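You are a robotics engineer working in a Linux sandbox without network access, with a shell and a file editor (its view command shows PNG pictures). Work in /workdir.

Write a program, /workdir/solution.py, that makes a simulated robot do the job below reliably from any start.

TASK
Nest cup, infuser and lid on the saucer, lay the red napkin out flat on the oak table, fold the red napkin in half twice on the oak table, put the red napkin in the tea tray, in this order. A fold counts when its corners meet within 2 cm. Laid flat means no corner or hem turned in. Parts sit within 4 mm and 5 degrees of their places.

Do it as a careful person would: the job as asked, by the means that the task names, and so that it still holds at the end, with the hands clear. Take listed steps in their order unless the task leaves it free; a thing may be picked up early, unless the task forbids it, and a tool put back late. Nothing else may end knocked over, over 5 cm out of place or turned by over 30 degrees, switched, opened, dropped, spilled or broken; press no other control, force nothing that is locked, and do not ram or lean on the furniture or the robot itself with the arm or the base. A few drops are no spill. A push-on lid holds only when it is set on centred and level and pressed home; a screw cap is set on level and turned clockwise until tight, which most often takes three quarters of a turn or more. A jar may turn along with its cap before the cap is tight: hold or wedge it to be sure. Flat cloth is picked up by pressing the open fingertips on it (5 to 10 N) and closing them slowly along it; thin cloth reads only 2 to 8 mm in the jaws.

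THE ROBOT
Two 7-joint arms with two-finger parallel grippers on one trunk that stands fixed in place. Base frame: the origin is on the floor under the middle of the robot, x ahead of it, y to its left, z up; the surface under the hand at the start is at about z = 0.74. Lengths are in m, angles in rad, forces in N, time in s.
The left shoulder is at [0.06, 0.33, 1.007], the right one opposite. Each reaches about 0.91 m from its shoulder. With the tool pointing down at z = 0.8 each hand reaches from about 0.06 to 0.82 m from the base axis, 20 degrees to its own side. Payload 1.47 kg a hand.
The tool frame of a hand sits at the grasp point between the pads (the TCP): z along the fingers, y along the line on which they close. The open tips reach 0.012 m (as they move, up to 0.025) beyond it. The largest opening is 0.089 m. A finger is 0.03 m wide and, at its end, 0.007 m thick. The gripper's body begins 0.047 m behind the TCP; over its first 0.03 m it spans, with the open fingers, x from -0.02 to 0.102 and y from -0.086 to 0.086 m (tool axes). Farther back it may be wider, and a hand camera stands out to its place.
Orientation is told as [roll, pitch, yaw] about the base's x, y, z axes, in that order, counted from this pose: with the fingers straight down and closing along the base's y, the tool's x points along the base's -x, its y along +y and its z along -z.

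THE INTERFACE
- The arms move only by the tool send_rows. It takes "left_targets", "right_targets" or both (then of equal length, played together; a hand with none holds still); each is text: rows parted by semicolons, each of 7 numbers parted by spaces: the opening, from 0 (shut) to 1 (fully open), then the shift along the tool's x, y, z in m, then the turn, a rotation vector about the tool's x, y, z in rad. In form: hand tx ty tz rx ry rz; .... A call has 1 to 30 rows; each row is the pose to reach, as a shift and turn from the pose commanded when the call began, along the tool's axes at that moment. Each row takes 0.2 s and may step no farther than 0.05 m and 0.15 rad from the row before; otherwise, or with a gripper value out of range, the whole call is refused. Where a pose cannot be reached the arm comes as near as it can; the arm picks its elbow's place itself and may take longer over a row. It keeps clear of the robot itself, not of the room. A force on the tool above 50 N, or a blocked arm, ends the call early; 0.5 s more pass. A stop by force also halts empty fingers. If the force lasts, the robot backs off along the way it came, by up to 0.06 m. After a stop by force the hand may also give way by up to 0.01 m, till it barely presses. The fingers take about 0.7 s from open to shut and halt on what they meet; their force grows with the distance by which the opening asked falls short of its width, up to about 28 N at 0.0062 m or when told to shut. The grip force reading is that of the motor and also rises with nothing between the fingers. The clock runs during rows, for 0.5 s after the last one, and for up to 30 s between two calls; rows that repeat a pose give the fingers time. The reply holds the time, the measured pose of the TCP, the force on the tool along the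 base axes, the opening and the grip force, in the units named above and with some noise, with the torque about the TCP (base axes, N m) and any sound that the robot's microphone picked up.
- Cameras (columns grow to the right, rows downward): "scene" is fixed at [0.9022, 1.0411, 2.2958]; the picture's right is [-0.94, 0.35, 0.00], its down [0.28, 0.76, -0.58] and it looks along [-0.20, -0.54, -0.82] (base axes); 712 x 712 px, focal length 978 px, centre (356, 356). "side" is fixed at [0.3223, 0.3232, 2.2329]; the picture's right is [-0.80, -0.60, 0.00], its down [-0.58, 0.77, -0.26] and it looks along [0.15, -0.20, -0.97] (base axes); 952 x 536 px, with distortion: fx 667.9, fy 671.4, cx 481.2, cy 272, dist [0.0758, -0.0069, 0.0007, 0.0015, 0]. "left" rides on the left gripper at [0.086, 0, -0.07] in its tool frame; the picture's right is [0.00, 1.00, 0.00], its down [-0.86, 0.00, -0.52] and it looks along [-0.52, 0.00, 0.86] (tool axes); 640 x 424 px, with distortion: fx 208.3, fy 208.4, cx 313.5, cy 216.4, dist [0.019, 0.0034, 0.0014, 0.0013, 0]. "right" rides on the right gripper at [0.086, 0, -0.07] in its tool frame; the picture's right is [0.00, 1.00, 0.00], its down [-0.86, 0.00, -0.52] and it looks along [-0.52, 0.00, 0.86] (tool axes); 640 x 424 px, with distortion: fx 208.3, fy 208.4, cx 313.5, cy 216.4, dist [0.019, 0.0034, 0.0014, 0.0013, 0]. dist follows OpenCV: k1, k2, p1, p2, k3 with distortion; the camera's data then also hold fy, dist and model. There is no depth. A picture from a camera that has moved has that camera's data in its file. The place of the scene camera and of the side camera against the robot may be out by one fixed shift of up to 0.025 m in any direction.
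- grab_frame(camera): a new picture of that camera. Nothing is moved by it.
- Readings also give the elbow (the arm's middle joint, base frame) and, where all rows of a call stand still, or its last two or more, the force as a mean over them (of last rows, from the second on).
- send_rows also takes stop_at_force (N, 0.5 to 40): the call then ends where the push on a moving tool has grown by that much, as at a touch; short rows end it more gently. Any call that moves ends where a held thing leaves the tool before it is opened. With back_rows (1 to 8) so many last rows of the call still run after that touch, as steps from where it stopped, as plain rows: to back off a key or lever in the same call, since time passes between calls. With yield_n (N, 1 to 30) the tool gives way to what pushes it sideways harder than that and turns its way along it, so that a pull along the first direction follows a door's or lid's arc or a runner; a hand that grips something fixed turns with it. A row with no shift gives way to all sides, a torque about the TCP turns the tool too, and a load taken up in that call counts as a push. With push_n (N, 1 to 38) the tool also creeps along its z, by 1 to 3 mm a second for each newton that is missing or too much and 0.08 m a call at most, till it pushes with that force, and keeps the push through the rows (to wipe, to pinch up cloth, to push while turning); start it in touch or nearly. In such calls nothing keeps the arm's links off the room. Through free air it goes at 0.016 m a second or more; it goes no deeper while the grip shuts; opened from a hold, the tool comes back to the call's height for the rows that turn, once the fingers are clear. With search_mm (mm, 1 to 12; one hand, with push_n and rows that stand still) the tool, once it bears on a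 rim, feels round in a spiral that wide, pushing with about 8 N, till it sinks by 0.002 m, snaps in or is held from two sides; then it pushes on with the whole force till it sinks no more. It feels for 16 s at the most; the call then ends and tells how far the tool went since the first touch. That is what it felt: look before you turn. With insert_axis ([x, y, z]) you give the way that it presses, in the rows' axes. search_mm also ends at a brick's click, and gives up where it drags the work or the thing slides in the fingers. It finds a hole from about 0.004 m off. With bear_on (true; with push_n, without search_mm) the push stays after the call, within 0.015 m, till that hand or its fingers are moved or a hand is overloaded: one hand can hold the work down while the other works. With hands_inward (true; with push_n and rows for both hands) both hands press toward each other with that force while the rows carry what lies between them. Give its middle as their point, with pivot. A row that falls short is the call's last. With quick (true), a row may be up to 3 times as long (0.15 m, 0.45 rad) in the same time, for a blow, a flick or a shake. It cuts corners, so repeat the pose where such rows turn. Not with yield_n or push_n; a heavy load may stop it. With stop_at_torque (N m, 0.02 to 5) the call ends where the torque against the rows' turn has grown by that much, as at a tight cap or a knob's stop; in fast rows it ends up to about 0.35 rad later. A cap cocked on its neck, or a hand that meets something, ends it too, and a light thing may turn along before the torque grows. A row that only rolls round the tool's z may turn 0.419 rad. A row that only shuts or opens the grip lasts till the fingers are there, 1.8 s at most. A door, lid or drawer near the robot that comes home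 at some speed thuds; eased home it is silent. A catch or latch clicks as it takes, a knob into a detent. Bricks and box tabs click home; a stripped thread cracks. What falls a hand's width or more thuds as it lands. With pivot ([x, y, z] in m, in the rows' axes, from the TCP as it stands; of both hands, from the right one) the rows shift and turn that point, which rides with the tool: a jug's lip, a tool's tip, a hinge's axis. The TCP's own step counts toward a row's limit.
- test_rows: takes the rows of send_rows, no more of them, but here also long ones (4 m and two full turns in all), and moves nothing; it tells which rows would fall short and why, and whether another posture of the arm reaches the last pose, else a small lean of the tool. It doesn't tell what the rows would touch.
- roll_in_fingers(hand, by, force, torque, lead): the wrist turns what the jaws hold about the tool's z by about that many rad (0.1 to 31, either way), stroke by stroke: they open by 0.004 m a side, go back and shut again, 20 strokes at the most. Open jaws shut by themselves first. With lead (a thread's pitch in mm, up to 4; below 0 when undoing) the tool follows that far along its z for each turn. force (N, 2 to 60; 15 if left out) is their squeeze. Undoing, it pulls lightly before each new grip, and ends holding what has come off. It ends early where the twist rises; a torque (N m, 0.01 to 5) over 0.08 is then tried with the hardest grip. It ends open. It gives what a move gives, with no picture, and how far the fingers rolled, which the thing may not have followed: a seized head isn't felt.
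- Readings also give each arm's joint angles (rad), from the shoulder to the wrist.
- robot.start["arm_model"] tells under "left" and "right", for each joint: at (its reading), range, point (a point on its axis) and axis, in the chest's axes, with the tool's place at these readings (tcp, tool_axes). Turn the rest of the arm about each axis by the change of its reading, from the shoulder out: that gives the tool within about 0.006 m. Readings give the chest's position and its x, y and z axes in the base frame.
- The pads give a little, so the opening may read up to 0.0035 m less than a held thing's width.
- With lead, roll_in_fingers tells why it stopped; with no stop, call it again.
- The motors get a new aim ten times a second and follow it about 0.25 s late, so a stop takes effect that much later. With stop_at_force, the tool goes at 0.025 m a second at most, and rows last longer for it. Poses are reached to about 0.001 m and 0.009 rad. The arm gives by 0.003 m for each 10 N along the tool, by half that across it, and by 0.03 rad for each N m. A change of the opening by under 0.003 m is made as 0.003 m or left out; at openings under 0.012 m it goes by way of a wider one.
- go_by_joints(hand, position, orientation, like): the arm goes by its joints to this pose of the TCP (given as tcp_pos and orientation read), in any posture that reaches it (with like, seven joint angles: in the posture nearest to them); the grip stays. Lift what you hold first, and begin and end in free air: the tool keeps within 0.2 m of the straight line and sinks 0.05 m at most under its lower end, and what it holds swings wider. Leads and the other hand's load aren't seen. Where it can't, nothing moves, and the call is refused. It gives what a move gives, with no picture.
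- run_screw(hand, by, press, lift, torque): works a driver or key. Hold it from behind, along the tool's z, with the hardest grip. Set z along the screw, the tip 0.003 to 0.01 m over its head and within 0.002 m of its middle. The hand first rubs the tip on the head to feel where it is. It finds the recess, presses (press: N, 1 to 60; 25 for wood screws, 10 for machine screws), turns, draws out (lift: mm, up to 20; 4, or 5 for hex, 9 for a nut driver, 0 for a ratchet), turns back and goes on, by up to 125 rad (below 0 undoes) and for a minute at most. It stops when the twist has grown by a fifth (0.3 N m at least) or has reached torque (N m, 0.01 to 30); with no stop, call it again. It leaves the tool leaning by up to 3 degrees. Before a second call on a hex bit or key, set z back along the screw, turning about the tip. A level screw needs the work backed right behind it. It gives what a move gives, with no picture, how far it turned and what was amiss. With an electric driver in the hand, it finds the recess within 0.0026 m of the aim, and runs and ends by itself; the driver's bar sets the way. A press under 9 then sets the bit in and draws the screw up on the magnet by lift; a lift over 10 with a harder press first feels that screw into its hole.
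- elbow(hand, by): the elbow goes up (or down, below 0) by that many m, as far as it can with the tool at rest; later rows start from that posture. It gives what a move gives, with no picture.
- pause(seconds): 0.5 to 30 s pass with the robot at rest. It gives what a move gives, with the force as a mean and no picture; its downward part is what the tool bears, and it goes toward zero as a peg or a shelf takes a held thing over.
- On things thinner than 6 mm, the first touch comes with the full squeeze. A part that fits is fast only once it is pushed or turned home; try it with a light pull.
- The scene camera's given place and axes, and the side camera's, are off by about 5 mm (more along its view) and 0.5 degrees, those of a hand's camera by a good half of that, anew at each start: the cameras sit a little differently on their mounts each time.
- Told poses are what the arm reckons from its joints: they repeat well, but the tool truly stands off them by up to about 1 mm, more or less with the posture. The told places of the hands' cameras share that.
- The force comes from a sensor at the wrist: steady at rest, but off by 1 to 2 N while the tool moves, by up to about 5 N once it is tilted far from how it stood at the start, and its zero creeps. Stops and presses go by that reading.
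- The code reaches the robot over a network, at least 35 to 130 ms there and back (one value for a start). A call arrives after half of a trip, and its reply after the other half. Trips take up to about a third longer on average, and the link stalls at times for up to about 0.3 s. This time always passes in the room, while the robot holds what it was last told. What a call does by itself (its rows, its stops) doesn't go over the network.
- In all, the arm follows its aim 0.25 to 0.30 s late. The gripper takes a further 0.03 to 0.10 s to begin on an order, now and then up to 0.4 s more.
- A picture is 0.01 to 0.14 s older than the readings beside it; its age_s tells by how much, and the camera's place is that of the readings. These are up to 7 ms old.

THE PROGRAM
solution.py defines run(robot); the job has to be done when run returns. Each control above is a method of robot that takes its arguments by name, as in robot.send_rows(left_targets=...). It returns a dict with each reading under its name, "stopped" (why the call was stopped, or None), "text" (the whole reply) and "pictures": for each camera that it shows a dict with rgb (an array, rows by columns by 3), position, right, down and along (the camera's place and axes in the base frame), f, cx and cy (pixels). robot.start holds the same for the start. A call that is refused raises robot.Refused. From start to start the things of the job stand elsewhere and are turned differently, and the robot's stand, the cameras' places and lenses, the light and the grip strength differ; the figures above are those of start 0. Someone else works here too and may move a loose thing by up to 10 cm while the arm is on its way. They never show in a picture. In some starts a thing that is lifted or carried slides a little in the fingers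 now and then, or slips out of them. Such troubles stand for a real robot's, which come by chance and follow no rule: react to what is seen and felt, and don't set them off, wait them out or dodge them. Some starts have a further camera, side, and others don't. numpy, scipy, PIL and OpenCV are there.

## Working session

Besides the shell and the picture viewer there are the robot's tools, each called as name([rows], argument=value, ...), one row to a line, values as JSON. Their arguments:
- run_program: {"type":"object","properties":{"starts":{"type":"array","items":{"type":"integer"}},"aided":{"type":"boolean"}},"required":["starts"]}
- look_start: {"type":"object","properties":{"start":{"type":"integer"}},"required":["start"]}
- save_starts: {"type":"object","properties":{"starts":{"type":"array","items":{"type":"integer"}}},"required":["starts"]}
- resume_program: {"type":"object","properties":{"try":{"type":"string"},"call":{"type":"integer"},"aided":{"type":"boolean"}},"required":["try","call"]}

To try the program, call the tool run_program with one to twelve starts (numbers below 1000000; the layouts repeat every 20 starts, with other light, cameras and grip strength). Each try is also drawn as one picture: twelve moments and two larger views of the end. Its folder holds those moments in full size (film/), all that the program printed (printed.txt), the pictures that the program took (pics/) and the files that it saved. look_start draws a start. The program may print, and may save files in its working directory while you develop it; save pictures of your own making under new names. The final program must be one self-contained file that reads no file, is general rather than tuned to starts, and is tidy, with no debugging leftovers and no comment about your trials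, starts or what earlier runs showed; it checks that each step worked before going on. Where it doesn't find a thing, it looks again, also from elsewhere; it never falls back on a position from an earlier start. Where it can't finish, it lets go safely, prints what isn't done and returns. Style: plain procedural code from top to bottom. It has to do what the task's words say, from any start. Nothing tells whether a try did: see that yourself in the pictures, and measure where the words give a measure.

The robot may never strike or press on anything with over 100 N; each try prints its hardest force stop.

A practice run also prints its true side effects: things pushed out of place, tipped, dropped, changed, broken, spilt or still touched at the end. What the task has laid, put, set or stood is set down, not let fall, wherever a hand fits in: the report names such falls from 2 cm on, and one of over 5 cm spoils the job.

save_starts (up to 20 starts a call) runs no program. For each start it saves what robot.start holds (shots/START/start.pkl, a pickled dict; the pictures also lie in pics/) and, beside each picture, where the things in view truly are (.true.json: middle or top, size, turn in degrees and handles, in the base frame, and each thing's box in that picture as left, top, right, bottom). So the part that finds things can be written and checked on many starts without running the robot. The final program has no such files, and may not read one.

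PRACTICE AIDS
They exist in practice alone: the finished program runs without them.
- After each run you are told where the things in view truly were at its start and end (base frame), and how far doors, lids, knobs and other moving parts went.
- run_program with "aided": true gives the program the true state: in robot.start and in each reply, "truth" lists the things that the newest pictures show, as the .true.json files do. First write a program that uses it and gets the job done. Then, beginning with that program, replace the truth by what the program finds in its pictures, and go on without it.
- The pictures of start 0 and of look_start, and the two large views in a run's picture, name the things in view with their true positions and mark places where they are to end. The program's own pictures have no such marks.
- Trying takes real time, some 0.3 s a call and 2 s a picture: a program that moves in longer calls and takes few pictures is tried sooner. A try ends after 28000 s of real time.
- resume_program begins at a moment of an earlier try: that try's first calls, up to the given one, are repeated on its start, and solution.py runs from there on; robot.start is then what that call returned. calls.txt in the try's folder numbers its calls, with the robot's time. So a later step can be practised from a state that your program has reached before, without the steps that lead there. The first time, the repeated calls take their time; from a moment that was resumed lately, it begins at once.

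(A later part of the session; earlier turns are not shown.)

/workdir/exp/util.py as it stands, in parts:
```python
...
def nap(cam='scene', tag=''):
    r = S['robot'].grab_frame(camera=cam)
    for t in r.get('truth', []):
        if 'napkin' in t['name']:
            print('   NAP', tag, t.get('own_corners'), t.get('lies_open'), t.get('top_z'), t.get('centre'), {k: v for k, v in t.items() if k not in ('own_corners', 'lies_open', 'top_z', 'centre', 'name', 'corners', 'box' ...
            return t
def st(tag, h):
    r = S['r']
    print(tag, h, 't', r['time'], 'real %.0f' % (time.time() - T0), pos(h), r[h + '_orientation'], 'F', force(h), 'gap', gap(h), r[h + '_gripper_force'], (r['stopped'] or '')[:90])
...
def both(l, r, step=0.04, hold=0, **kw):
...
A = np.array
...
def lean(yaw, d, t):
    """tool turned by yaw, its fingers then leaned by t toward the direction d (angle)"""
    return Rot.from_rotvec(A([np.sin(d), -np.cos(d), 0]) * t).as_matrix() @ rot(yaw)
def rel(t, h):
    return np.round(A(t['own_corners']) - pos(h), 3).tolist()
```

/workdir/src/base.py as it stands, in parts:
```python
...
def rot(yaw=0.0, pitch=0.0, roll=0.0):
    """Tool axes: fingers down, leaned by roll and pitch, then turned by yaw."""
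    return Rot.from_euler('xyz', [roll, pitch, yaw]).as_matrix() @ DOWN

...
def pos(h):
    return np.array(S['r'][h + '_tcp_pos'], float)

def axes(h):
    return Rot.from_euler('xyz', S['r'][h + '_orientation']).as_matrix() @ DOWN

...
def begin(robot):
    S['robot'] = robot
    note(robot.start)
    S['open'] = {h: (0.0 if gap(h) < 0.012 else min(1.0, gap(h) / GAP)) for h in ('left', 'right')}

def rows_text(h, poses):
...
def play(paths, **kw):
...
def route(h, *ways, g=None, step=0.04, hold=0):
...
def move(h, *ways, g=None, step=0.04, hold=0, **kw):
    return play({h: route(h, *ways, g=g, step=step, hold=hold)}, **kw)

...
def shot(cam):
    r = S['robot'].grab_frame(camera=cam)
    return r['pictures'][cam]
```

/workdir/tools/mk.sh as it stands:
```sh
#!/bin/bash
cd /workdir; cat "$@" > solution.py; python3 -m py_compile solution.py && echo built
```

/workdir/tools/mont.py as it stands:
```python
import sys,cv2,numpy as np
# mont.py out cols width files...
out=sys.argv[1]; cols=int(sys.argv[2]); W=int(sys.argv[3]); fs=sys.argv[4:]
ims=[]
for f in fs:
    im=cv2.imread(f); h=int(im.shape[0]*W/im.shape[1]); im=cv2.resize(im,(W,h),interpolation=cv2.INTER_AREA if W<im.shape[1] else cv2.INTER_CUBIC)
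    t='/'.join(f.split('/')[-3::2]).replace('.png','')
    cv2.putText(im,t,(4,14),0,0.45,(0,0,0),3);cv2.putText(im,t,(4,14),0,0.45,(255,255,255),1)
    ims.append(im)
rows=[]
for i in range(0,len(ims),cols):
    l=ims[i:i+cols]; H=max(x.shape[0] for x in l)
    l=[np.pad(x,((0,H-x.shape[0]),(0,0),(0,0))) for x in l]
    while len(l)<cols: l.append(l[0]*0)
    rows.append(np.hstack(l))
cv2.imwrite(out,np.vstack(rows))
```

resume_program(try="008_start0", call=62, aided=true)

```text
start 0: the program ran to its end; ended at 136 s after 23 calls; force stops 0; side effects: napkin is still touched; picture: runs/009_start0/film.png
truly, at the start (base frame, m): green cup middle [0.584, -0.339, 0.783], turned -108.0 degrees; steel infuser middle [0.48, -0.305, 0.777], turned -108.0 degrees; green lid middle [0.563, -0.227, 0.761], turned -108.0 degrees; red napkin middle [0.708, 0.429, 0.758], its own corners [[0.748, 0.464, 0.741], [0.803, 0.397, 0.744], [0.682, 0.284, 0.741], [0.596, 0.501, 0.741]], 32% lying open; oak table top [0.674, -0.085, 0.74], turned 90.0 degrees; tea tray top [0.538, -0.303, 0.746], turned 72.0 degrees; tea tray middle [0.538, -0.303, 0.751], turned 72.0 degrees; saucer middle [0.49, -0.453, 0.752], turned -108.0 degrees
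truly, at the end (base frame, m): green cup middle [0.584, -0.339, 0.783], turned -108.0 degrees; steel infuser middle [0.48, -0.305, 0.777], turned -108.0 degrees; green lid middle [0.563, -0.227, 0.761], turned -108.0 degrees; red napkin middle [0.509, 0.217, 1.028], its own corners [[0.533, 0.263, 1.248], [0.548, 0.233, 0.957], [0.514, 0.267, 0.824], [0.552, 0.229, 0.964]], 9% lying open; oak table top [0.674, -0.085, 0.74], turned 90.0 degrees; tea tray top [0.538, -0.303, 0.746], turned 72.0 degrees; tea tray middle [0.538, -0.303, 0.751], turned 72.0 degrees; saucer middle [0.49, -0.453, 0.752], turned -108.0 degrees
up left t 92.4 real 42 [0.5186 0.2005 1.2697] [0.0, 0.002, 2.356] F [-0.2  0.1 -0.5] gap 0.0021 22.5 
[0.237, 0.2751, 1.2402]
   NAP  [[0.534, 0.185, 1.257], [0.528, 0.158, 0.962], [0.489, 0.287, 0.833], [0.536, 0.205, 0.966]] 0.1 1.257 [0.495, 0.222, 1.038] {}
2.356 [[0.015, -0.016, -0.013], [0.009, -0.043, -0.308], [-0.03, 0.086, -0.437], [0.017, 0.004, -0.304]]
   NAP  [[0.519, 0.179, 1.256], [0.482, 0.158, 0.963], [0.58, 0.249, 0.833], [0.515, 0.194, 0.964]] 0.1 1.256 [0.52, 0.231, 1.038] {}
1.57 [[0.0, -0.022, -0.014], [-0.037, -0.043, -0.307], [0.061, 0.048, -0.437], [-0.004, -0.007, -0.306]]
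   NAP  [[0.504, 0.185, 1.256], [0.458, 0.216, 0.963], [0.563, 0.154, 0.833], [0.507, 0.234, 0.965]] 0.1 1.256 [0.543, 0.217, 1.037] {}
0.785 [[-0.014, -0.016, -0.013], [-0.06, 0.015, -0.306], [0.044, -0.047, -0.436], [-0.011, 0.034, -0.304]]
top left t 100.6 real 66 [0.62   0.2191 1.2506] [-0.248, -0.164, 0.801] F [ 0.3  0.2 -0.5] gap 0.0021 22.7 
down left t 105.3 real 80 [0.3312 0.4301 0.799 ] [-0.005, -0.005, 0.782] F [ 0.1 -0.1 -0.2] gap 0.0021 23.2 
   NAP  [[0.317, 0.416, 0.786], [0.483, 0.345, 0.741], [0.552, 0.208, 0.75], [0.517, 0.339, 0.742]] 0.29 0.786 [0.49, 0.338, 0.754] {}
   NAP  [[0.317, 0.416, 0.786], [0.483, 0.345, 0.741], [0.552, 0.208, 0.75], [0.517, 0.339, 0.742]] 0.28 0.786 [0.49, 0.338, 0.754] {}
top left t 114.8 real 107 [0.6205 0.2199 1.2502] [-0.17, 0.248, 2.339] F [ 0.5  0.  -0.8] gap 0.0021 22.5 
down left t 119.5 real 124 [0.3303 0.4289 0.7989] [0.0, 0.004, 2.351] F [ 0.3 -0.1 -0.7] gap 0.0021 22.6 
   NAP  [[0.344, 0.416, 0.786], [0.423, 0.31, 0.741], [0.594, 0.21, 0.756], [0.45, 0.315, 0.741]] 0.28 0.786 [0.442, 0.34, 0.755] {}
   NAP  [[0.343, 0.416, 0.787], [0.423, 0.31, 0.741], [0.594, 0.21, 0.757], [0.45, 0.315, 0.741]] 0.28 0.787 [0.442, 0.34, 0.755] {}
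top left t 127.4 real 148 [0.6206 0.2191 1.2495] [0.248, 0.17, -2.361] F [ 0.3  0.  -0.4] gap 0.0021 22.4 
down left t 132.0 real 163 [0.3285 0.4296 0.8   ] [-0.002, -0.003, -2.377] F [-0.2 -0.2 -0.5] gap 0.0021 22.4 
   NAP  [[0.343, 0.444, 0.787], [0.462, 0.246, 0.741], [0.603, 0.289, 0.741], [0.484, 0.255, 0.741]] 0.22 0.79 [0.457, 0.305, 0.759] {}
   NAP  [[0.344, 0.443, 0.787], [0.462, 0.246, 0.741], [0.603, 0.289, 0.741], [0.484, 0.255, 0.741]] 0.22 0.79 [0.457, 0.305, 0.759] {}
```

```bash
cd /workdir; D=$(ls -d runs/* | tail -1); python3 tools/mont.py view/m.png 3 600 $(ls $D/pics/*_right.png | tail -6) $(ls $D/pics/*_scene.png | tail -3)
```

```text
(no output)
```

View /workdir/view/m.png

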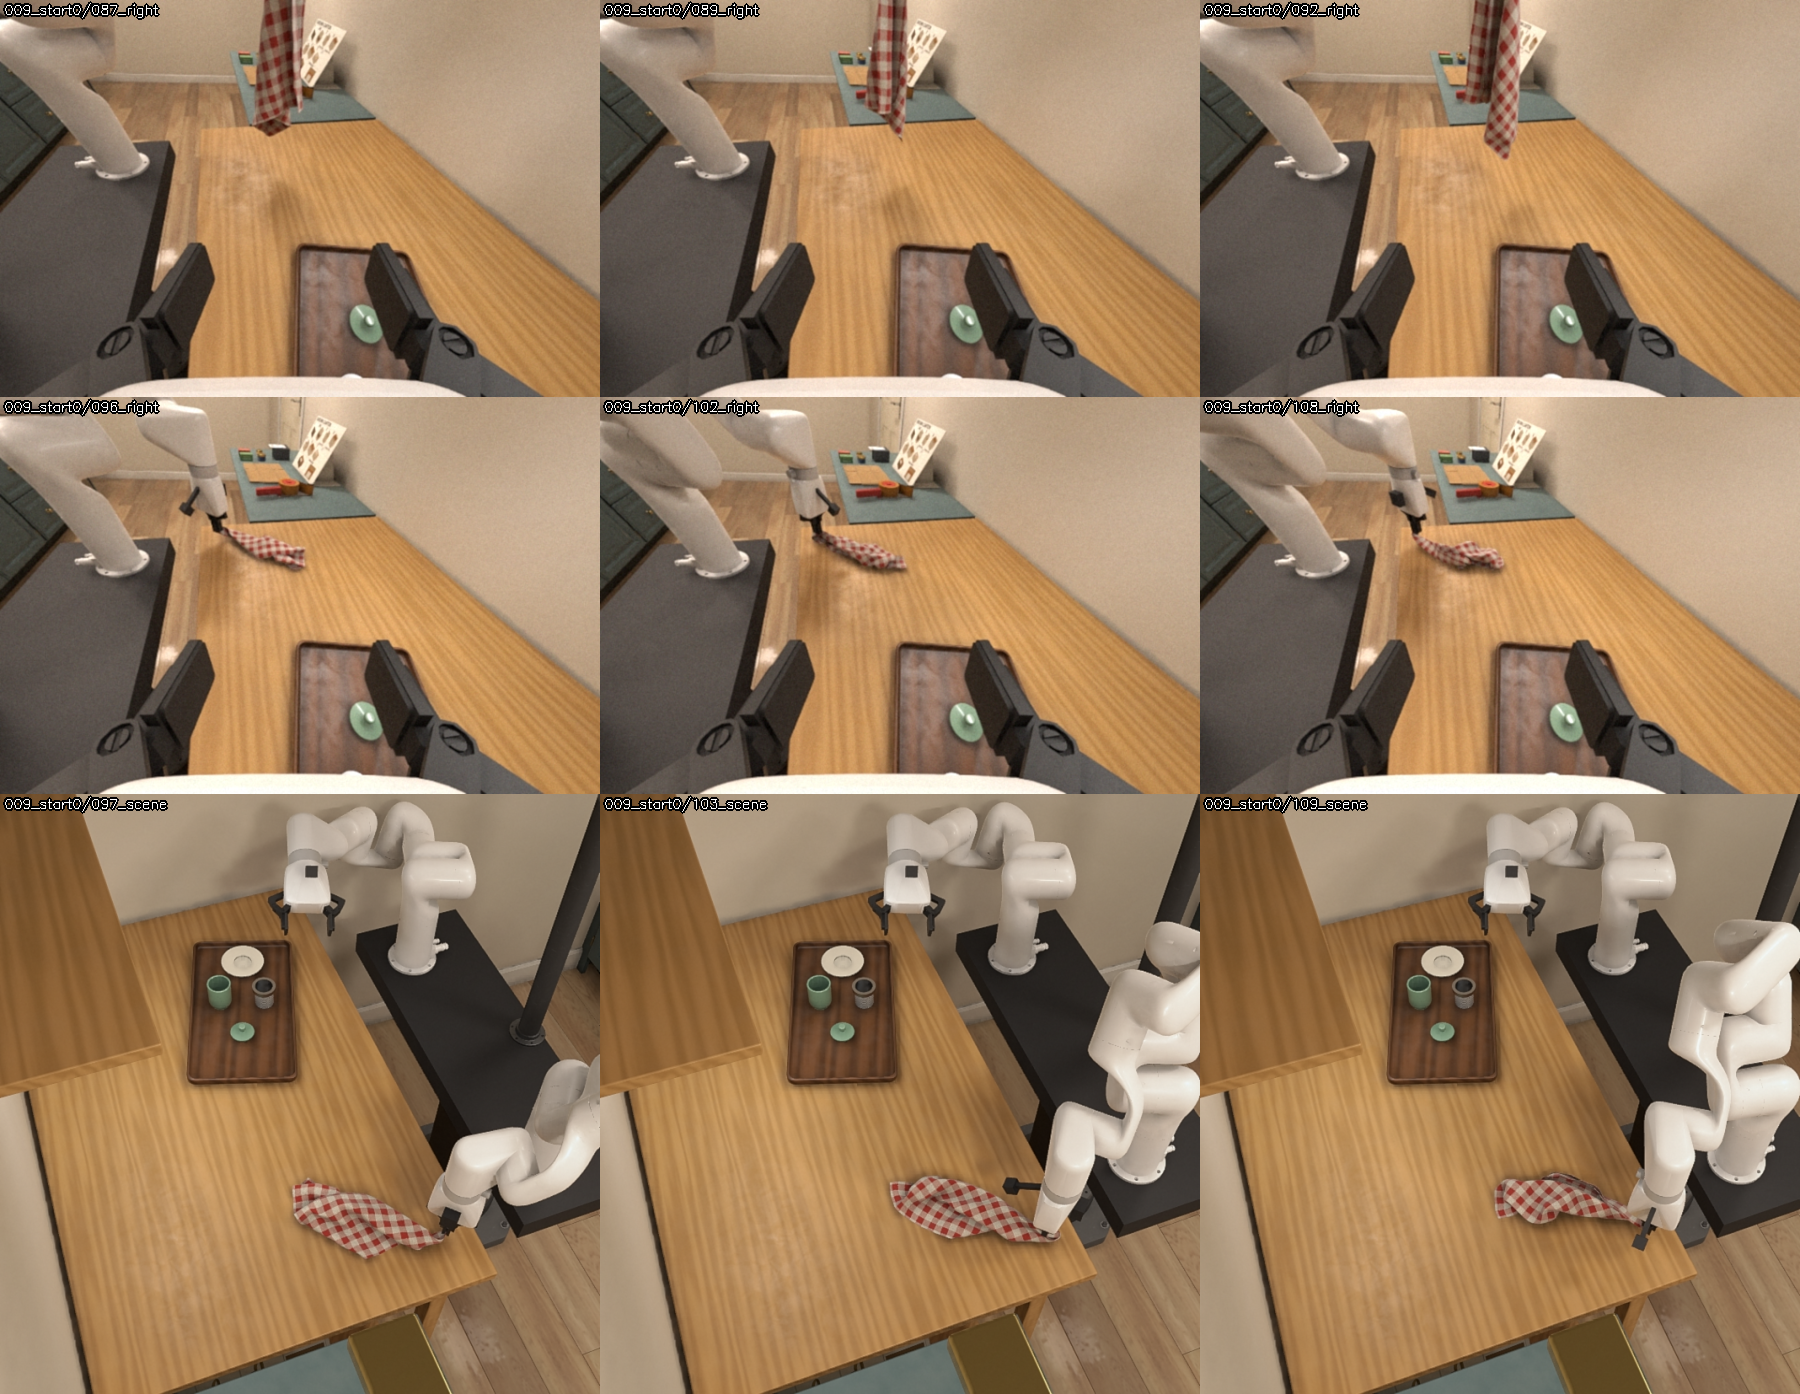

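```bash
cd /workdir; cat >> exp/util.py <<'E'
def tip_off(R, half=0.009):
    """vector from the TCP to the lowest edge of the shut finger tips"""
    s = -np.sign(R[2, 0]) if abs(R[2, 0]) > 0.05 else 0.0
    return R @ A([s * half, 0, 0.0255])
def pinch2(h, xy, R, g=0.4, push=7):
    P = A([xy[0], xy[1], 0.74]) - tip_off(R)
    move(h, (P + [0, 0, 0.04], R), g=g)
    move(h, P + [0, 0, 0.010])
    move(h, P - [0, 0, 0.012], step=0.004, stop_at_force=3)
    st('touch (exp z %.4f)' % P[2], h)
    p, R = pos(h), axes(h)
    play({h: [(p, R, g)] * 3 + [(p, R, a) for a in np.linspace(g, 0, 10)[1:]] + [(p, R, 0)] * 1}, push_n=push)
    st('pinched', h)
E
cat > exp/e7.py <<'E'
def run(robot):
    begin(robot)
    h = 'right'
    xy = A([0.331, 0.153]) + 0.02 * A([1, 1]) / 2 ** .5
    R = lean(-2.356, 0.785, 0.7)
    move(h, (A([0.31, 0.12, 0.85]), R), g=0.4)
    st('pre', h)
    pinch2(h, xy, R)
    shot(h)
    move(h, pos(h) + [0, 0, 0.03], step=0.01)
    st('up', h); print(rel(nap(h), h))
    both([pos('left') + [0, 0, 0.15], (A([0.66, 0.32, 1.14]), rot(2.356)), (A([0.70, 0.44, 1.14]), lean(2.356, 0, 0.35))], 
         [pos('right') + [0.02, 0, 0.15], A([0.47, 0.10, 1.12]), A([0.70, 0.15, 1.12])], step=0.025, hold=2)
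    st('up', 'left'); st('up', 'right'); nap(); shot('left'); shot('right')
    Pr = A([0.345, 0.15, 0.745]) - tip_off(R)
    both([A([0.62, 0.44, 1.07]), A([0.42, 0.44, 0.83]), (A([0.345, 0.44, 0.77]), rot(2.356))], [A([0.62, 0.15, 1.05]), A([0.42, 0.14, 0.82]), Pr], step=0.025)
    st('laid', 'right'); st('laid', 'left'); nap(); shot('right'); shot('left')
    play({h: [(pos(h), axes(h), a) for a in (0.1, 0.2, 0.3, 0.4, 0.5)] for h in ('left', 'right')})
    nap(); shot('right'); shot('left')
    both([pos('left') + [-0.01, 0.01, 0.05], (A([0.45, 0.30, 1.0]), rot(0.8))], [pos('right') + [-0.03, -0.03, 0.04], A([0.35, -0.1, 1.0])])
    move('left', (A([0.42, 0.30, 1.02]), rot(0)), g=1.0)
    nap('left')
E
tools/mk.sh src/base.py exp/util.py exp/e7.py;
```

```text
built
```

resume_program(try="008_start0", call=62, aided=true)

```text
start 0: the program ran to its end; ended at 120 s after 23 calls; force stops 0; side effects: none; picture: runs/010_start0/film.png
truly, at the start (base frame, m): green cup middle [0.584, -0.339, 0.783], turned -108.0 degrees; steel infuser middle [0.48, -0.305, 0.777], turned -108.0 degrees; green lid middle [0.563, -0.227, 0.761], turned -108.0 degrees; red napkin middle [0.708, 0.429, 0.758], its own corners [[0.748, 0.464, 0.741], [0.803, 0.397, 0.744], [0.682, 0.284, 0.741], [0.596, 0.501, 0.741]], 32% lying open; oak table top [0.674, -0.085, 0.74], turned 90.0 degrees; tea tray top [0.538, -0.303, 0.746], turned 72.0 degrees; tea tray middle [0.538, -0.303, 0.751], turned 72.0 degrees; saucer middle [0.49, -0.453, 0.752], turned -108.0 degrees
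truly, at the end (base frame, m): green cup middle [0.584, -0.339, 0.783], turned -108.0 degrees; steel infuser middle [0.48, -0.305, 0.777], turned -108.0 degrees; green lid middle [0.563, -0.227, 0.761], turned -108.0 degrees; red napkin middle [0.46, 0.321, 0.742], its own corners [[0.368, 0.45, 0.763], [0.341, 0.154, 0.758], [0.62, 0.161, 0.741], [0.607, 0.481, 0.76]], 86% lying open; oak table top [0.674, -0.085, 0.74], turned 90.0 degrees; tea tray top [0.538, -0.303, 0.746], turned 72.0 degrees; tea tray middle [0.538, -0.303, 0.751], turned 72.0 degrees
pre right t 87.8 real 5 [0.3105 0.12   0.8498] [0.002, 0.703, -2.359] F [1.2 0.9 1.7] gap 0.0357 0.0 
touch (exp z 0.7653) right t 92.0 real 13 [0.3393 0.1595 0.7687] [0.002, 0.696, -2.347] F [1.5 0.8 2.4] gap 0.0352 0.0 stopped in row 4 (right hand): the force on the tool changed by as much as was asked; the 
pinched right t 96.5 real 23 [0.3408 0.1635 0.7686] [-0.002, 0.705, -2.354] F [0.1 0.5 8.5] gap 0.0021 16.5 
up right t 98.8 real 29 [0.3409 0.1628 0.7944] [0.002, 0.702, -2.353] F [1.6 0.9 1.4] gap 0.0021 16.5 
   NAP  [[0.651, 0.158, 0.778], [0.344, 0.152, 0.761], [0.357, 0.447, 0.741], [0.629, 0.461, 0.741]] 0.8 0.782 [0.491, 0.311, 0.75] {}
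[[0.31, -0.005, -0.016], [0.003, -0.011, -0.033], [0.016, 0.284, -0.053], [0.288, 0.298, -0.053]]
up left t 104.6 real 46 [0.6919 0.4149 1.1406] [-0.197, 0.199, 2.335] F [ 0.4 -1.9 -0.7] gap 0.0021 22.5 
up right t 104.6 real 46 [0.6475 0.1399 1.118 ] [-0.002, 0.696, -2.352] F [1.2 2.6 1.4] gap 0.0021 16.7 
   NAP  [[0.71, 0.4, 1.132], [0.651, 0.13, 1.084], [0.656, 0.157, 0.803], [0.724, 0.456, 0.824]] 0.08 1.132 [0.675, 0.306, 0.971] {}
laid right t 110.1 real 64 [0.3384 0.1494 0.7725] [-0.012, 0.707, -2.349] F [ 0.2 13.5  1.1] gap 0.0021 27.8 
laid left t 110.1 real 64 [0.3458 0.4373 0.7694] [0.005, 0.005, 2.354] F [  0.9 -13.4   5.5] gap 0.0021 22.8 
   NAP  [[0.361, 0.423, 0.757], [0.344, 0.139, 0.741], [0.623, 0.162, 0.741], [0.607, 0.481, 0.76]] 0.84 0.76 [0.462, 0.319, 0.743] {}
   NAP  [[0.378, 0.432, 0.756], [0.344, 0.153, 0.76], [0.62, 0.16, 0.741], [0.607, 0.481, 0.76]] 0.85 0.762 [0.46, 0.32, 0.742] {}
   NAP  [[0.368, 0.45, 0.763], [0.341, 0.154, 0.758], [0.62, 0.161, 0.741], [0.607, 0.481, 0.76]] 0.86 0.763 [0.46, 0.321, 0.742] {}
```

```bash
cd /workdir; D=$(ls -d runs/* | tail -1); python3 tools/mont.py view/m.png 3 560 $(ls $D/pics/*t.png | tail -9) ; tail -1 $D/calls.txt
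```

```text
85 119.8 s grab_frame
```

View /workdir/view/m.png

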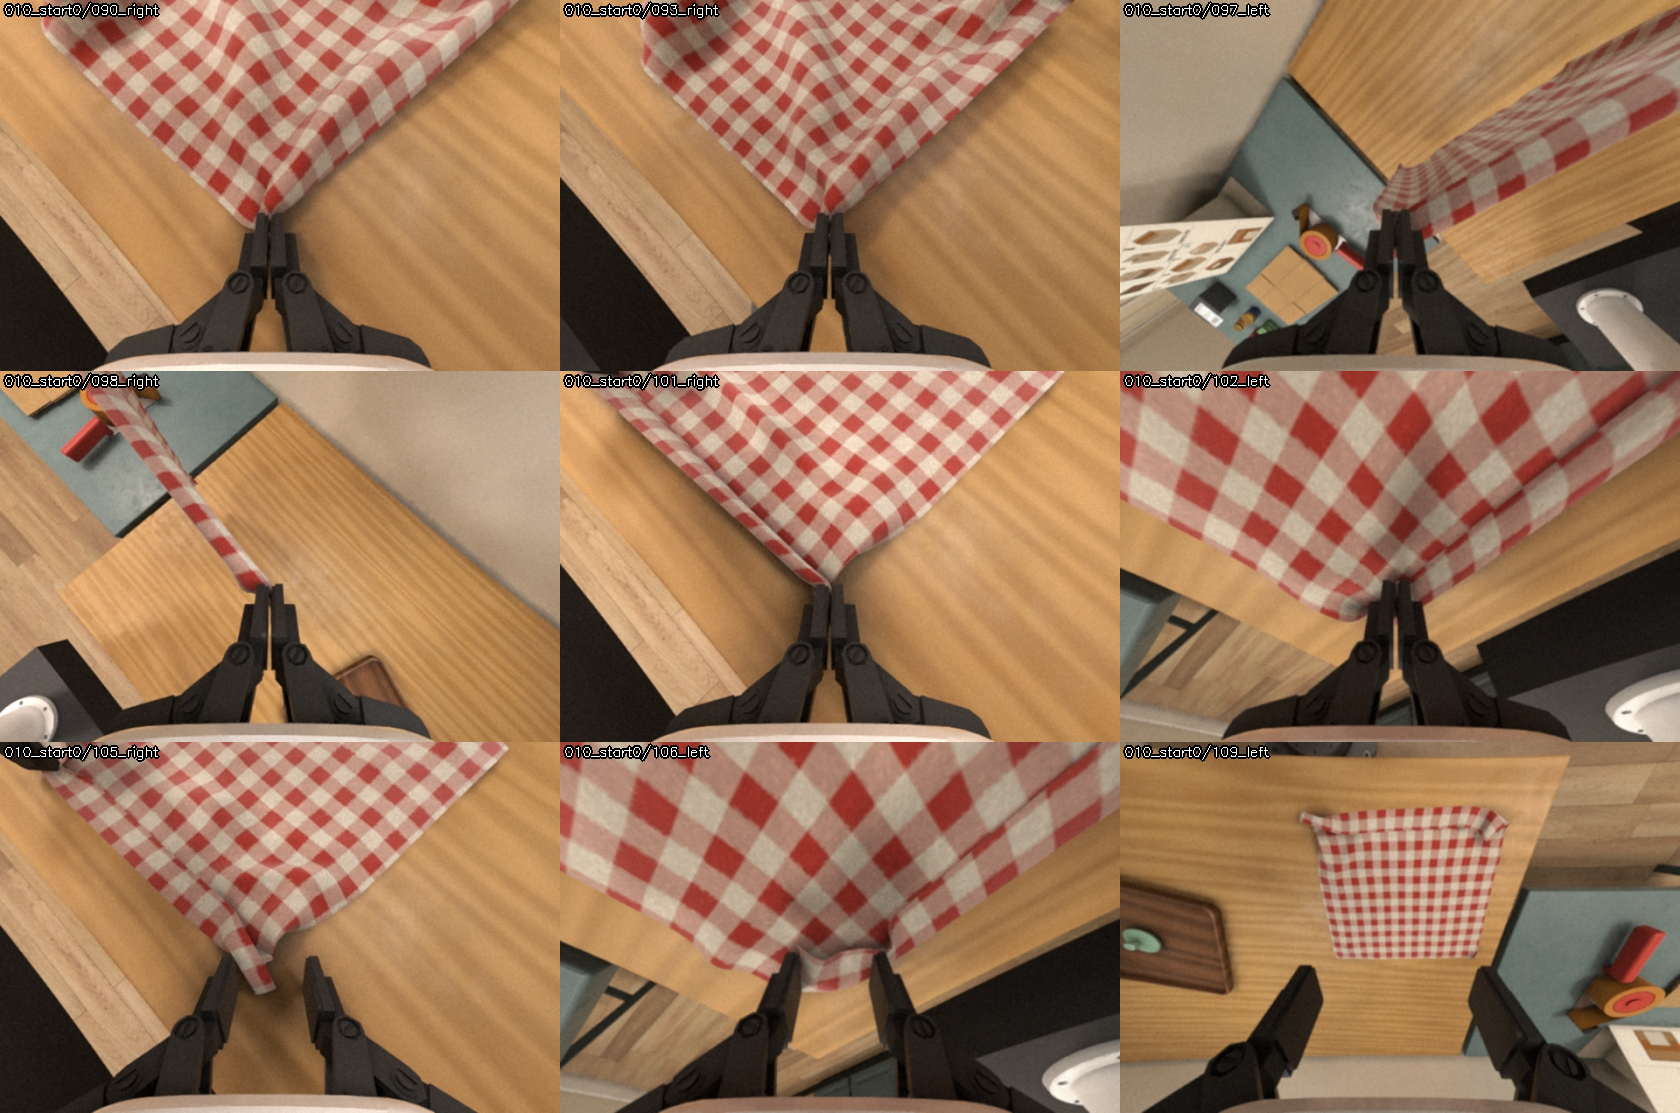

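```bash
cd /workdir; sed -n 63,74p runs/010_start0/calls.txt; cat > exp/e8.py <<'E'
def run(robot):
    begin(robot)
    Rr0 = axes('right')
    Rr1 = lean(-1.57, 1.4, 0.5); Rr2 = lean(-0.785, 0.9, 0.3)
    both([pos('left') + [-0.02, 0.01, 0.15], (A([0.58, 0.33, 1.13]), rot(3.1)), (A([0.33, 0.44, 1.14]), rot(3.93))], 
         [pos('right') + [0.02, 0, 0.15], (A([0.42, 0.11, 1.12]), Rr1), (A([0.33, 0.16, 1.13]), Rr2)], step=0.025, hold=4)
    st('up', 'left'); st('up', 'right'); nap(); shot('left'); shot('right')
    Pr = A([0.66, 0.16, 0.745]) - tip_off(Rr2)
    both([A([0.42, 0.44, 1.07]), A([0.60, 0.44, 0.81]), A([0.66, 0.44, 0.77])], [A([0.42, 0.16, 1.06]), A([0.595, 0.16, 0.81]), Pr], step=0.025)
    st('laid', 'right'); st('laid', 'left'); nap(); shot('right'); shot('left')
    play({h: [(pos(h), axes(h), a) for a in (0.1, 0.2, 0.3, 0.4, 0.5)] for h in ('left', 'right')})
    nap(); shot('right'); shot('left')
    both([pos('left') + [0.01, 0.01, 0.05], (A([0.55, 0.33, 1.0]), rot(2.0))], [pos('right') + [0.0, 0, 0.05], A([0.45, -0.15, 1.0])])
    move('left', (A([0.44, 0.30, 1.02]), rot(0)), g=1.0)
    nap('left')
E
tools/mk.sh src/base.py exp/util.py exp/e8.py;
```

```text
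63 87.8 s send_rows
64 89.0 s send_rows
65 90.6 s send_rows
66 92.0 s send_rows
67 96.5 s send_rows
68 96.6 s grab_frame
69 98.8 s send_rows
70 98.9 s grab_frame
71 104.6 s send_rows
72 104.7 s grab_frame
73 104.8 s grab_frame
74 105.0 s grab_frame
built
```

resume_program(try="010_start0", call=70, aided=true)

```text
start 0: the program ran to its end; ended at 119 s after 16 calls; force stops 0; side effects: none; picture: runs/011_start0/film.png
truly, at the start (base frame, m): green cup middle [0.584, -0.339, 0.783], turned -108.0 degrees; steel infuser middle [0.48, -0.305, 0.777], turned -108.0 degrees; green lid middle [0.563, -0.227, 0.761], turned -108.0 degrees; red napkin middle [0.708, 0.429, 0.758], its own corners [[0.748, 0.464, 0.741], [0.803, 0.397, 0.744], [0.682, 0.284, 0.741], [0.596, 0.501, 0.741]], 32% lying open; oak table top [0.674, -0.085, 0.74], turned 90.0 degrees; tea tray top [0.538, -0.303, 0.746], turned 72.0 degrees; tea tray middle [0.538, -0.303, 0.751], turned 72.0 degrees; saucer middle [0.49, -0.453, 0.752], turned -108.0 degrees
truly, at the end (base frame, m): green cup middle [0.584, -0.339, 0.783], turned -108.0 degrees; steel infuser middle [0.48, -0.305, 0.777], turned -108.0 degrees; green lid middle [0.563, -0.227, 0.761], turned -108.0 degrees; red napkin middle [0.475, 0.303, 0.746], its own corners [[0.549, 0.457, 0.749], [0.564, 0.134, 0.741], [0.443, 0.164, 0.741], [0.404, 0.477, 0.75]], 45% lying open; oak table top [0.674, -0.085, 0.74], turned 90.0 degrees; tea tray top [0.538, -0.303, 0.746], turned 72.0 degrees
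up left t 106.7 real 52 [0.3304 0.4404 1.14  ] [-0.002, -0.005, -2.354] F [ 0.  -0.1 -0.2] gap 0.0021 22.9 
up right t 106.7 real 52 [0.3299 0.1602 1.1297] [0.297, 0.031, -0.78] F [0.6 0.3 0.8] gap 0.0021 16.3 
   NAP  [[0.345, 0.456, 1.126], [0.358, 0.153, 1.11], [0.359, 0.165, 0.802], [0.312, 0.47, 0.836]] 0.15 1.126 [0.322, 0.311, 0.969] {}
laid right t 110.2 real 66 [0.5023 0.1602 0.9458] [0.299, 0.033, -0.779] F [0.3 0.2 0.3] gap 0.0021 15.7 
laid left t 110.2 real 66 [0.5164 0.4401 0.9297] [-0.004, -0.005, -2.354] F [-0.2  0.5  0.1] gap 0.0021 22.7 
   NAP  [[0.531, 0.455, 0.916], [0.53, 0.153, 0.926], [0.443, 0.164, 0.741], [0.403, 0.478, 0.75]] 0.39 0.929 [0.471, 0.307, 0.802] {}
   NAP  [[0.549, 0.457, 0.749], [0.564, 0.134, 0.741], [0.443, 0.164, 0.741], [0.404, 0.477, 0.75]] 0.45 0.762 [0.475, 0.303, 0.746] {}
   NAP  [[0.549, 0.457, 0.749], [0.564, 0.134, 0.741], [0.443, 0.164, 0.741], [0.404, 0.477, 0.75]] 0.45 0.762 [0.475, 0.303, 0.746] {}
```

```bash
cd /workdir; D=$(ls -d runs/* | tail -1); python3 tools/mont.py view/m.png 4 450 $(ls $D/pics/*t.png | tail -7) $(ls $D/pics/*scene.png | tail -3) ; tail -1 $D/calls.txt
```

```text
86 119.1 s grab_frame
```

View /workdir/view/m.png

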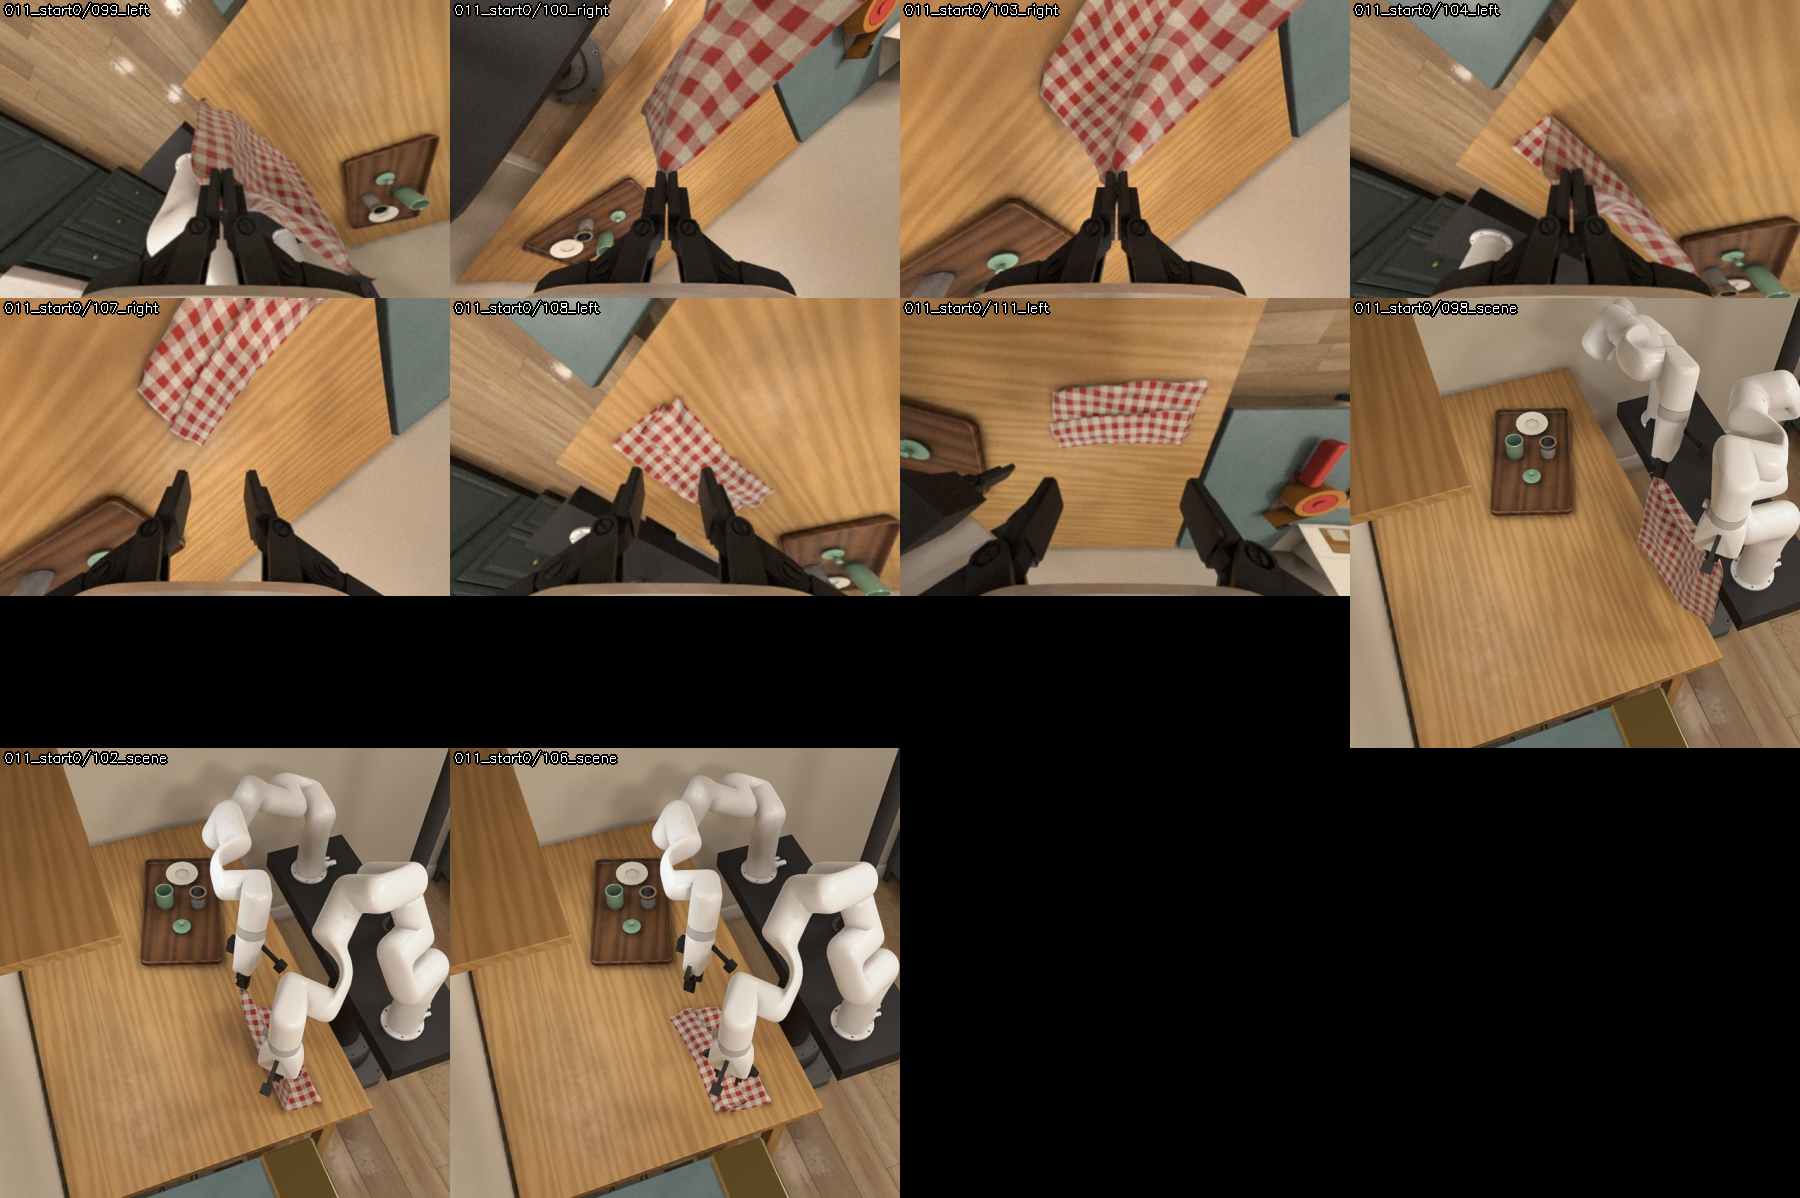

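```bash
cd /workdir; sed -n 70,78p runs/011_start0/calls.txt; cat > exp/e8.py <<'E'
def run(robot):
    begin(robot)
    print(robot.start['text'])
    Rr2 = lean(-0.785, 0.9, 0.3)
    Pr = A([0.66, 0.16, 0.745]) - tip_off(Rr2)
    r = robot.test_rows(right_targets=rows_text('right', route('right', A([0.42, 0.16, 1.06]), A([0.595, 0.16, 0.81]), Pr, step=0.03)))
    print({k: v for k, v in r.items() if k != 'truth'})
    r = both([A([0.42, 0.44, 1.07]), A([0.60, 0.44, 0.81]), A([0.66, 0.44, 0.77])], [A([0.42, 0.16, 1.06]), A([0.595, 0.16, 0.81]), Pr], step=0.025)
    print(r['text'])
    print([k for k in r])
E
tools/mk.sh src/base.py exp/util.py exp/e8.py;
```

```text
70 98.9 s grab_frame
71 105.6 s send_rows
72 106.7 s send_rows
73 106.8 s grab_frame
74 107.0 s grab_frame
75 107.1 s grab_frame
76 110.2 s send_rows
77 110.3 s grab_frame
78 110.5 s grab_frame
built
```

resume_program(try="011_start0", call=72, aided=true)

```text
start 0: the program ran to its end; ended at 110 s after 2 calls; force stops 0; side effects: napkin is still touched; picture: runs/012_start0/film.png
truly, at the start (base frame, m): green cup middle [0.584, -0.339, 0.783], turned -108.0 degrees; steel infuser middle [0.48, -0.305, 0.777], turned -108.0 degrees; green lid middle [0.563, -0.227, 0.761], turned -108.0 degrees; red napkin middle [0.708, 0.429, 0.758], its own corners [[0.748, 0.464, 0.741], [0.803, 0.397, 0.744], [0.682, 0.284, 0.741], [0.596, 0.501, 0.741]], 32% lying open; oak table top [0.674, -0.085, 0.74], turned 90.0 degrees; tea tray top [0.538, -0.303, 0.746], turned 72.0 degrees; tea tray middle [0.538, -0.303, 0.751], turned 72.0 degrees; saucer middle [0.49, -0.453, 0.752], turned -108.0 degrees
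truly, at the end (base frame, m): green cup middle [0.584, -0.339, 0.783], turned -108.0 degrees; steel infuser middle [0.48, -0.305, 0.777], turned -108.0 degrees; green lid middle [0.563, -0.227, 0.761], turned -108.0 degrees; red napkin middle [0.471, 0.307, 0.802], its own corners [[0.532, 0.455, 0.916], [0.531, 0.153, 0.926], [0.445, 0.165, 0.741], [0.401, 0.477, 0.75]], 39% lying open; oak table top [0.674, -0.085, 0.74], turned 90.0 degrees; tea tray top [0.538, -0.303, 0.746], turned 72.0 degrees
031, -0.78]
right_wrist_force: [0.6, 0.3, 0.8]
right_ft_torque: [-0.06, 0.11, -0.01]
right_finger_gap: 0.0021
right_gripper_force: 15.7
right_joint angles: [3.061, -0.806, -1.293, 1.536, -0.997, 1.576, -0.719]
right_elbow: [0.2649, -0.2961, 1.2198]
left joints allow a turn about the tool's z of: [5.061, -0.873]
right joints allow a turn about the tool's z of: [4.189, -2.269]
chest position: [-0.0, -0.0001, 1.0069]
chest axes: [[1.0, 0.0, 0.0], [0.0, 1.0, 0.0], [0.0, 0.0, 1.0]]
{'stopped': None, 'text': 'right hand would fall short: row 10, 11, 12, 13, 14, 15, 16, 17, 18 (row 10: joint 1 at its end (1 is at the shoulder); short by 0.027 m and 0.0 rad; another posture of the arm reaches the last pose)', 'right hand would fall short': 'row 10, 11, 12, 13, 14, 15, 16, 17, 18 (row 10: joint 1 at its end (1 is at the shoulder); short by 0.027 m and 0.0 rad; another posture of the arm reaches the last pose)', 'pictures': {}}
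time: 109.8
left_tcp_pos: [0.517, 0.4404, 0.9294]
left_orientation: [-0.004, -0.005, -2.355]
left_wrist_force: [-0.3, 0.3, -0.5]
left_ft_torque: [-0.06, -0.02, -0.02]
left_finger_gap: 0.0021
left_gripper_force: 22.6
left_joint angles: [-1.99, -0.606, 1.552, 2.058, 0.66, 1.192, 0.061]
left_elbow: [0.176, 0.2, 1.2482]
right_tcp_pos: [0.5033, 0.1595, 0.9457]
right_orientation: [0.302, 0.035, -0.78]
right_wrist_force: [0.5, 0.4, 0.5]
right_ft_torque: [-0.05, 0.09, -0.01]
right_finger_gap: 0.0021
right_gripper_force: 15.9
right_joint angles: [3.058, -1.11, -1.623, 1.515, -1.262, 1.285, -0.918]
right_elbow: [0.3271, -0.2999, 1.135]
right hand out of reach, approached as far as the arm can: row 12 (row 12: joint 1 at its end (1 is at the shoulder); short by 0.023 m and 0.0 rad)
left joints allow a turn about the tool's z of: [3.491, -3.316]
right joints allow a turn about the tool's z of: [3.84, -2.094]
chest position: [-0.0, 0.0, 1.0069]
chest axes: [[1.0, 0.0, 0.0], [0.0, 1.0, -0.0001], [0.0, 0.0001, 1.0]]
['stopped', 'text', 'time', 'left_tcp_pos', 'left_orientation', 'left_wrist_force', 'left_ft_torque', 'left_finger_gap', 'left_gripper_force', 'left_joint angles', 'left_elbow', 'right_tcp_pos', 'right_orientation', 'right_wrist_force', 'right_ft_torque', 'right_finger_gap', 'right_gripper_force', 'right_joint angles', 'right_elbow', 'right hand out of reach, approached as far as the arm can', "left joints allow a turn about the tool's z of", "right joints allow a turn about the tool's z of", 'chest position', 'chest axes', 'truth', 'pictures']
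```

```bash
cd /workdir; D=$(ls -d runs/* | tail -1); head -30 $D/printed.txt | cut -c1-1200
```

```text
time: 106.7
left_tcp_pos: [0.3302, 0.4404, 1.1398]
left_orientation: [-0.002, -0.005, -2.355]
left_wrist_force: [0.0, -0.1, -0.2]
left_ft_torque: [0.01, 0.0, -0.02]
left_finger_gap: 0.0021
left_gripper_force: 22.3
left_joint angles: [-1.491, -0.824, 0.6, 2.035, 0.438, 1.815, -0.159]
left_elbow: [0.0751, 0.1429, 1.238]
right_tcp_pos: [0.3299, 0.1602, 1.1297]
right_orientation: [0.296, 0.031, -0.78]
right_wrist_force: [0.6, 0.3, 0.8]
right_ft_torque: [-0.06, 0.11, -0.01]
right_finger_gap: 0.0021
right_gripper_force: 15.7
right_joint angles: [3.061, -0.806, -1.293, 1.536, -0.997, 1.576, -0.719]
right_elbow: [0.2649, -0.2961, 1.2198]
left joints allow a turn about the tool's z of: [5.061, -0.873]
right joints allow a turn about the tool's z of: [4.189, -2.269]
chest position: [-0.0, -0.0001, 1.0069]
chest axes: [[1.0, 0.0, 0.0], [0.0, 1.0, 0.0], [0.0, 0.0, 1.0]]
{'stopped': None, 'text': 'right hand would fall short: row 10, 11, 12, 13, 14, 15, 16, 17, 18 (row 10: joint 1 at its end (1 is at the shoulder); short by 0.027 m and 0.0 rad; another posture of the arm reaches the last pose)', 'right hand would fall short': 'row 10, 11, 12, 13, 14, 15, 16, 17, 18 (row 10: joint 1 at its end (1 is at the shoulder); short by 0.027 m and 0.0 rad; another posture of the arm reaches the last pose)', 'pictures': {}}
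time: 109.8
left_tcp_pos: [0.517, 0.4404, 0.9294]
left_orientation: [-0.004, -0.005, -2.355]
left_wrist_force: [-0.3, 0.3, -0.5]
left_ft_torque: [-0.06, -0.02, -0.02]
left_finger_gap: 0.0021
left_gripper_force: 22.6
left_joint angles: [-1.99, -0.606, 1.552, 2.058, 0.66, 1.192, 0.061]
```

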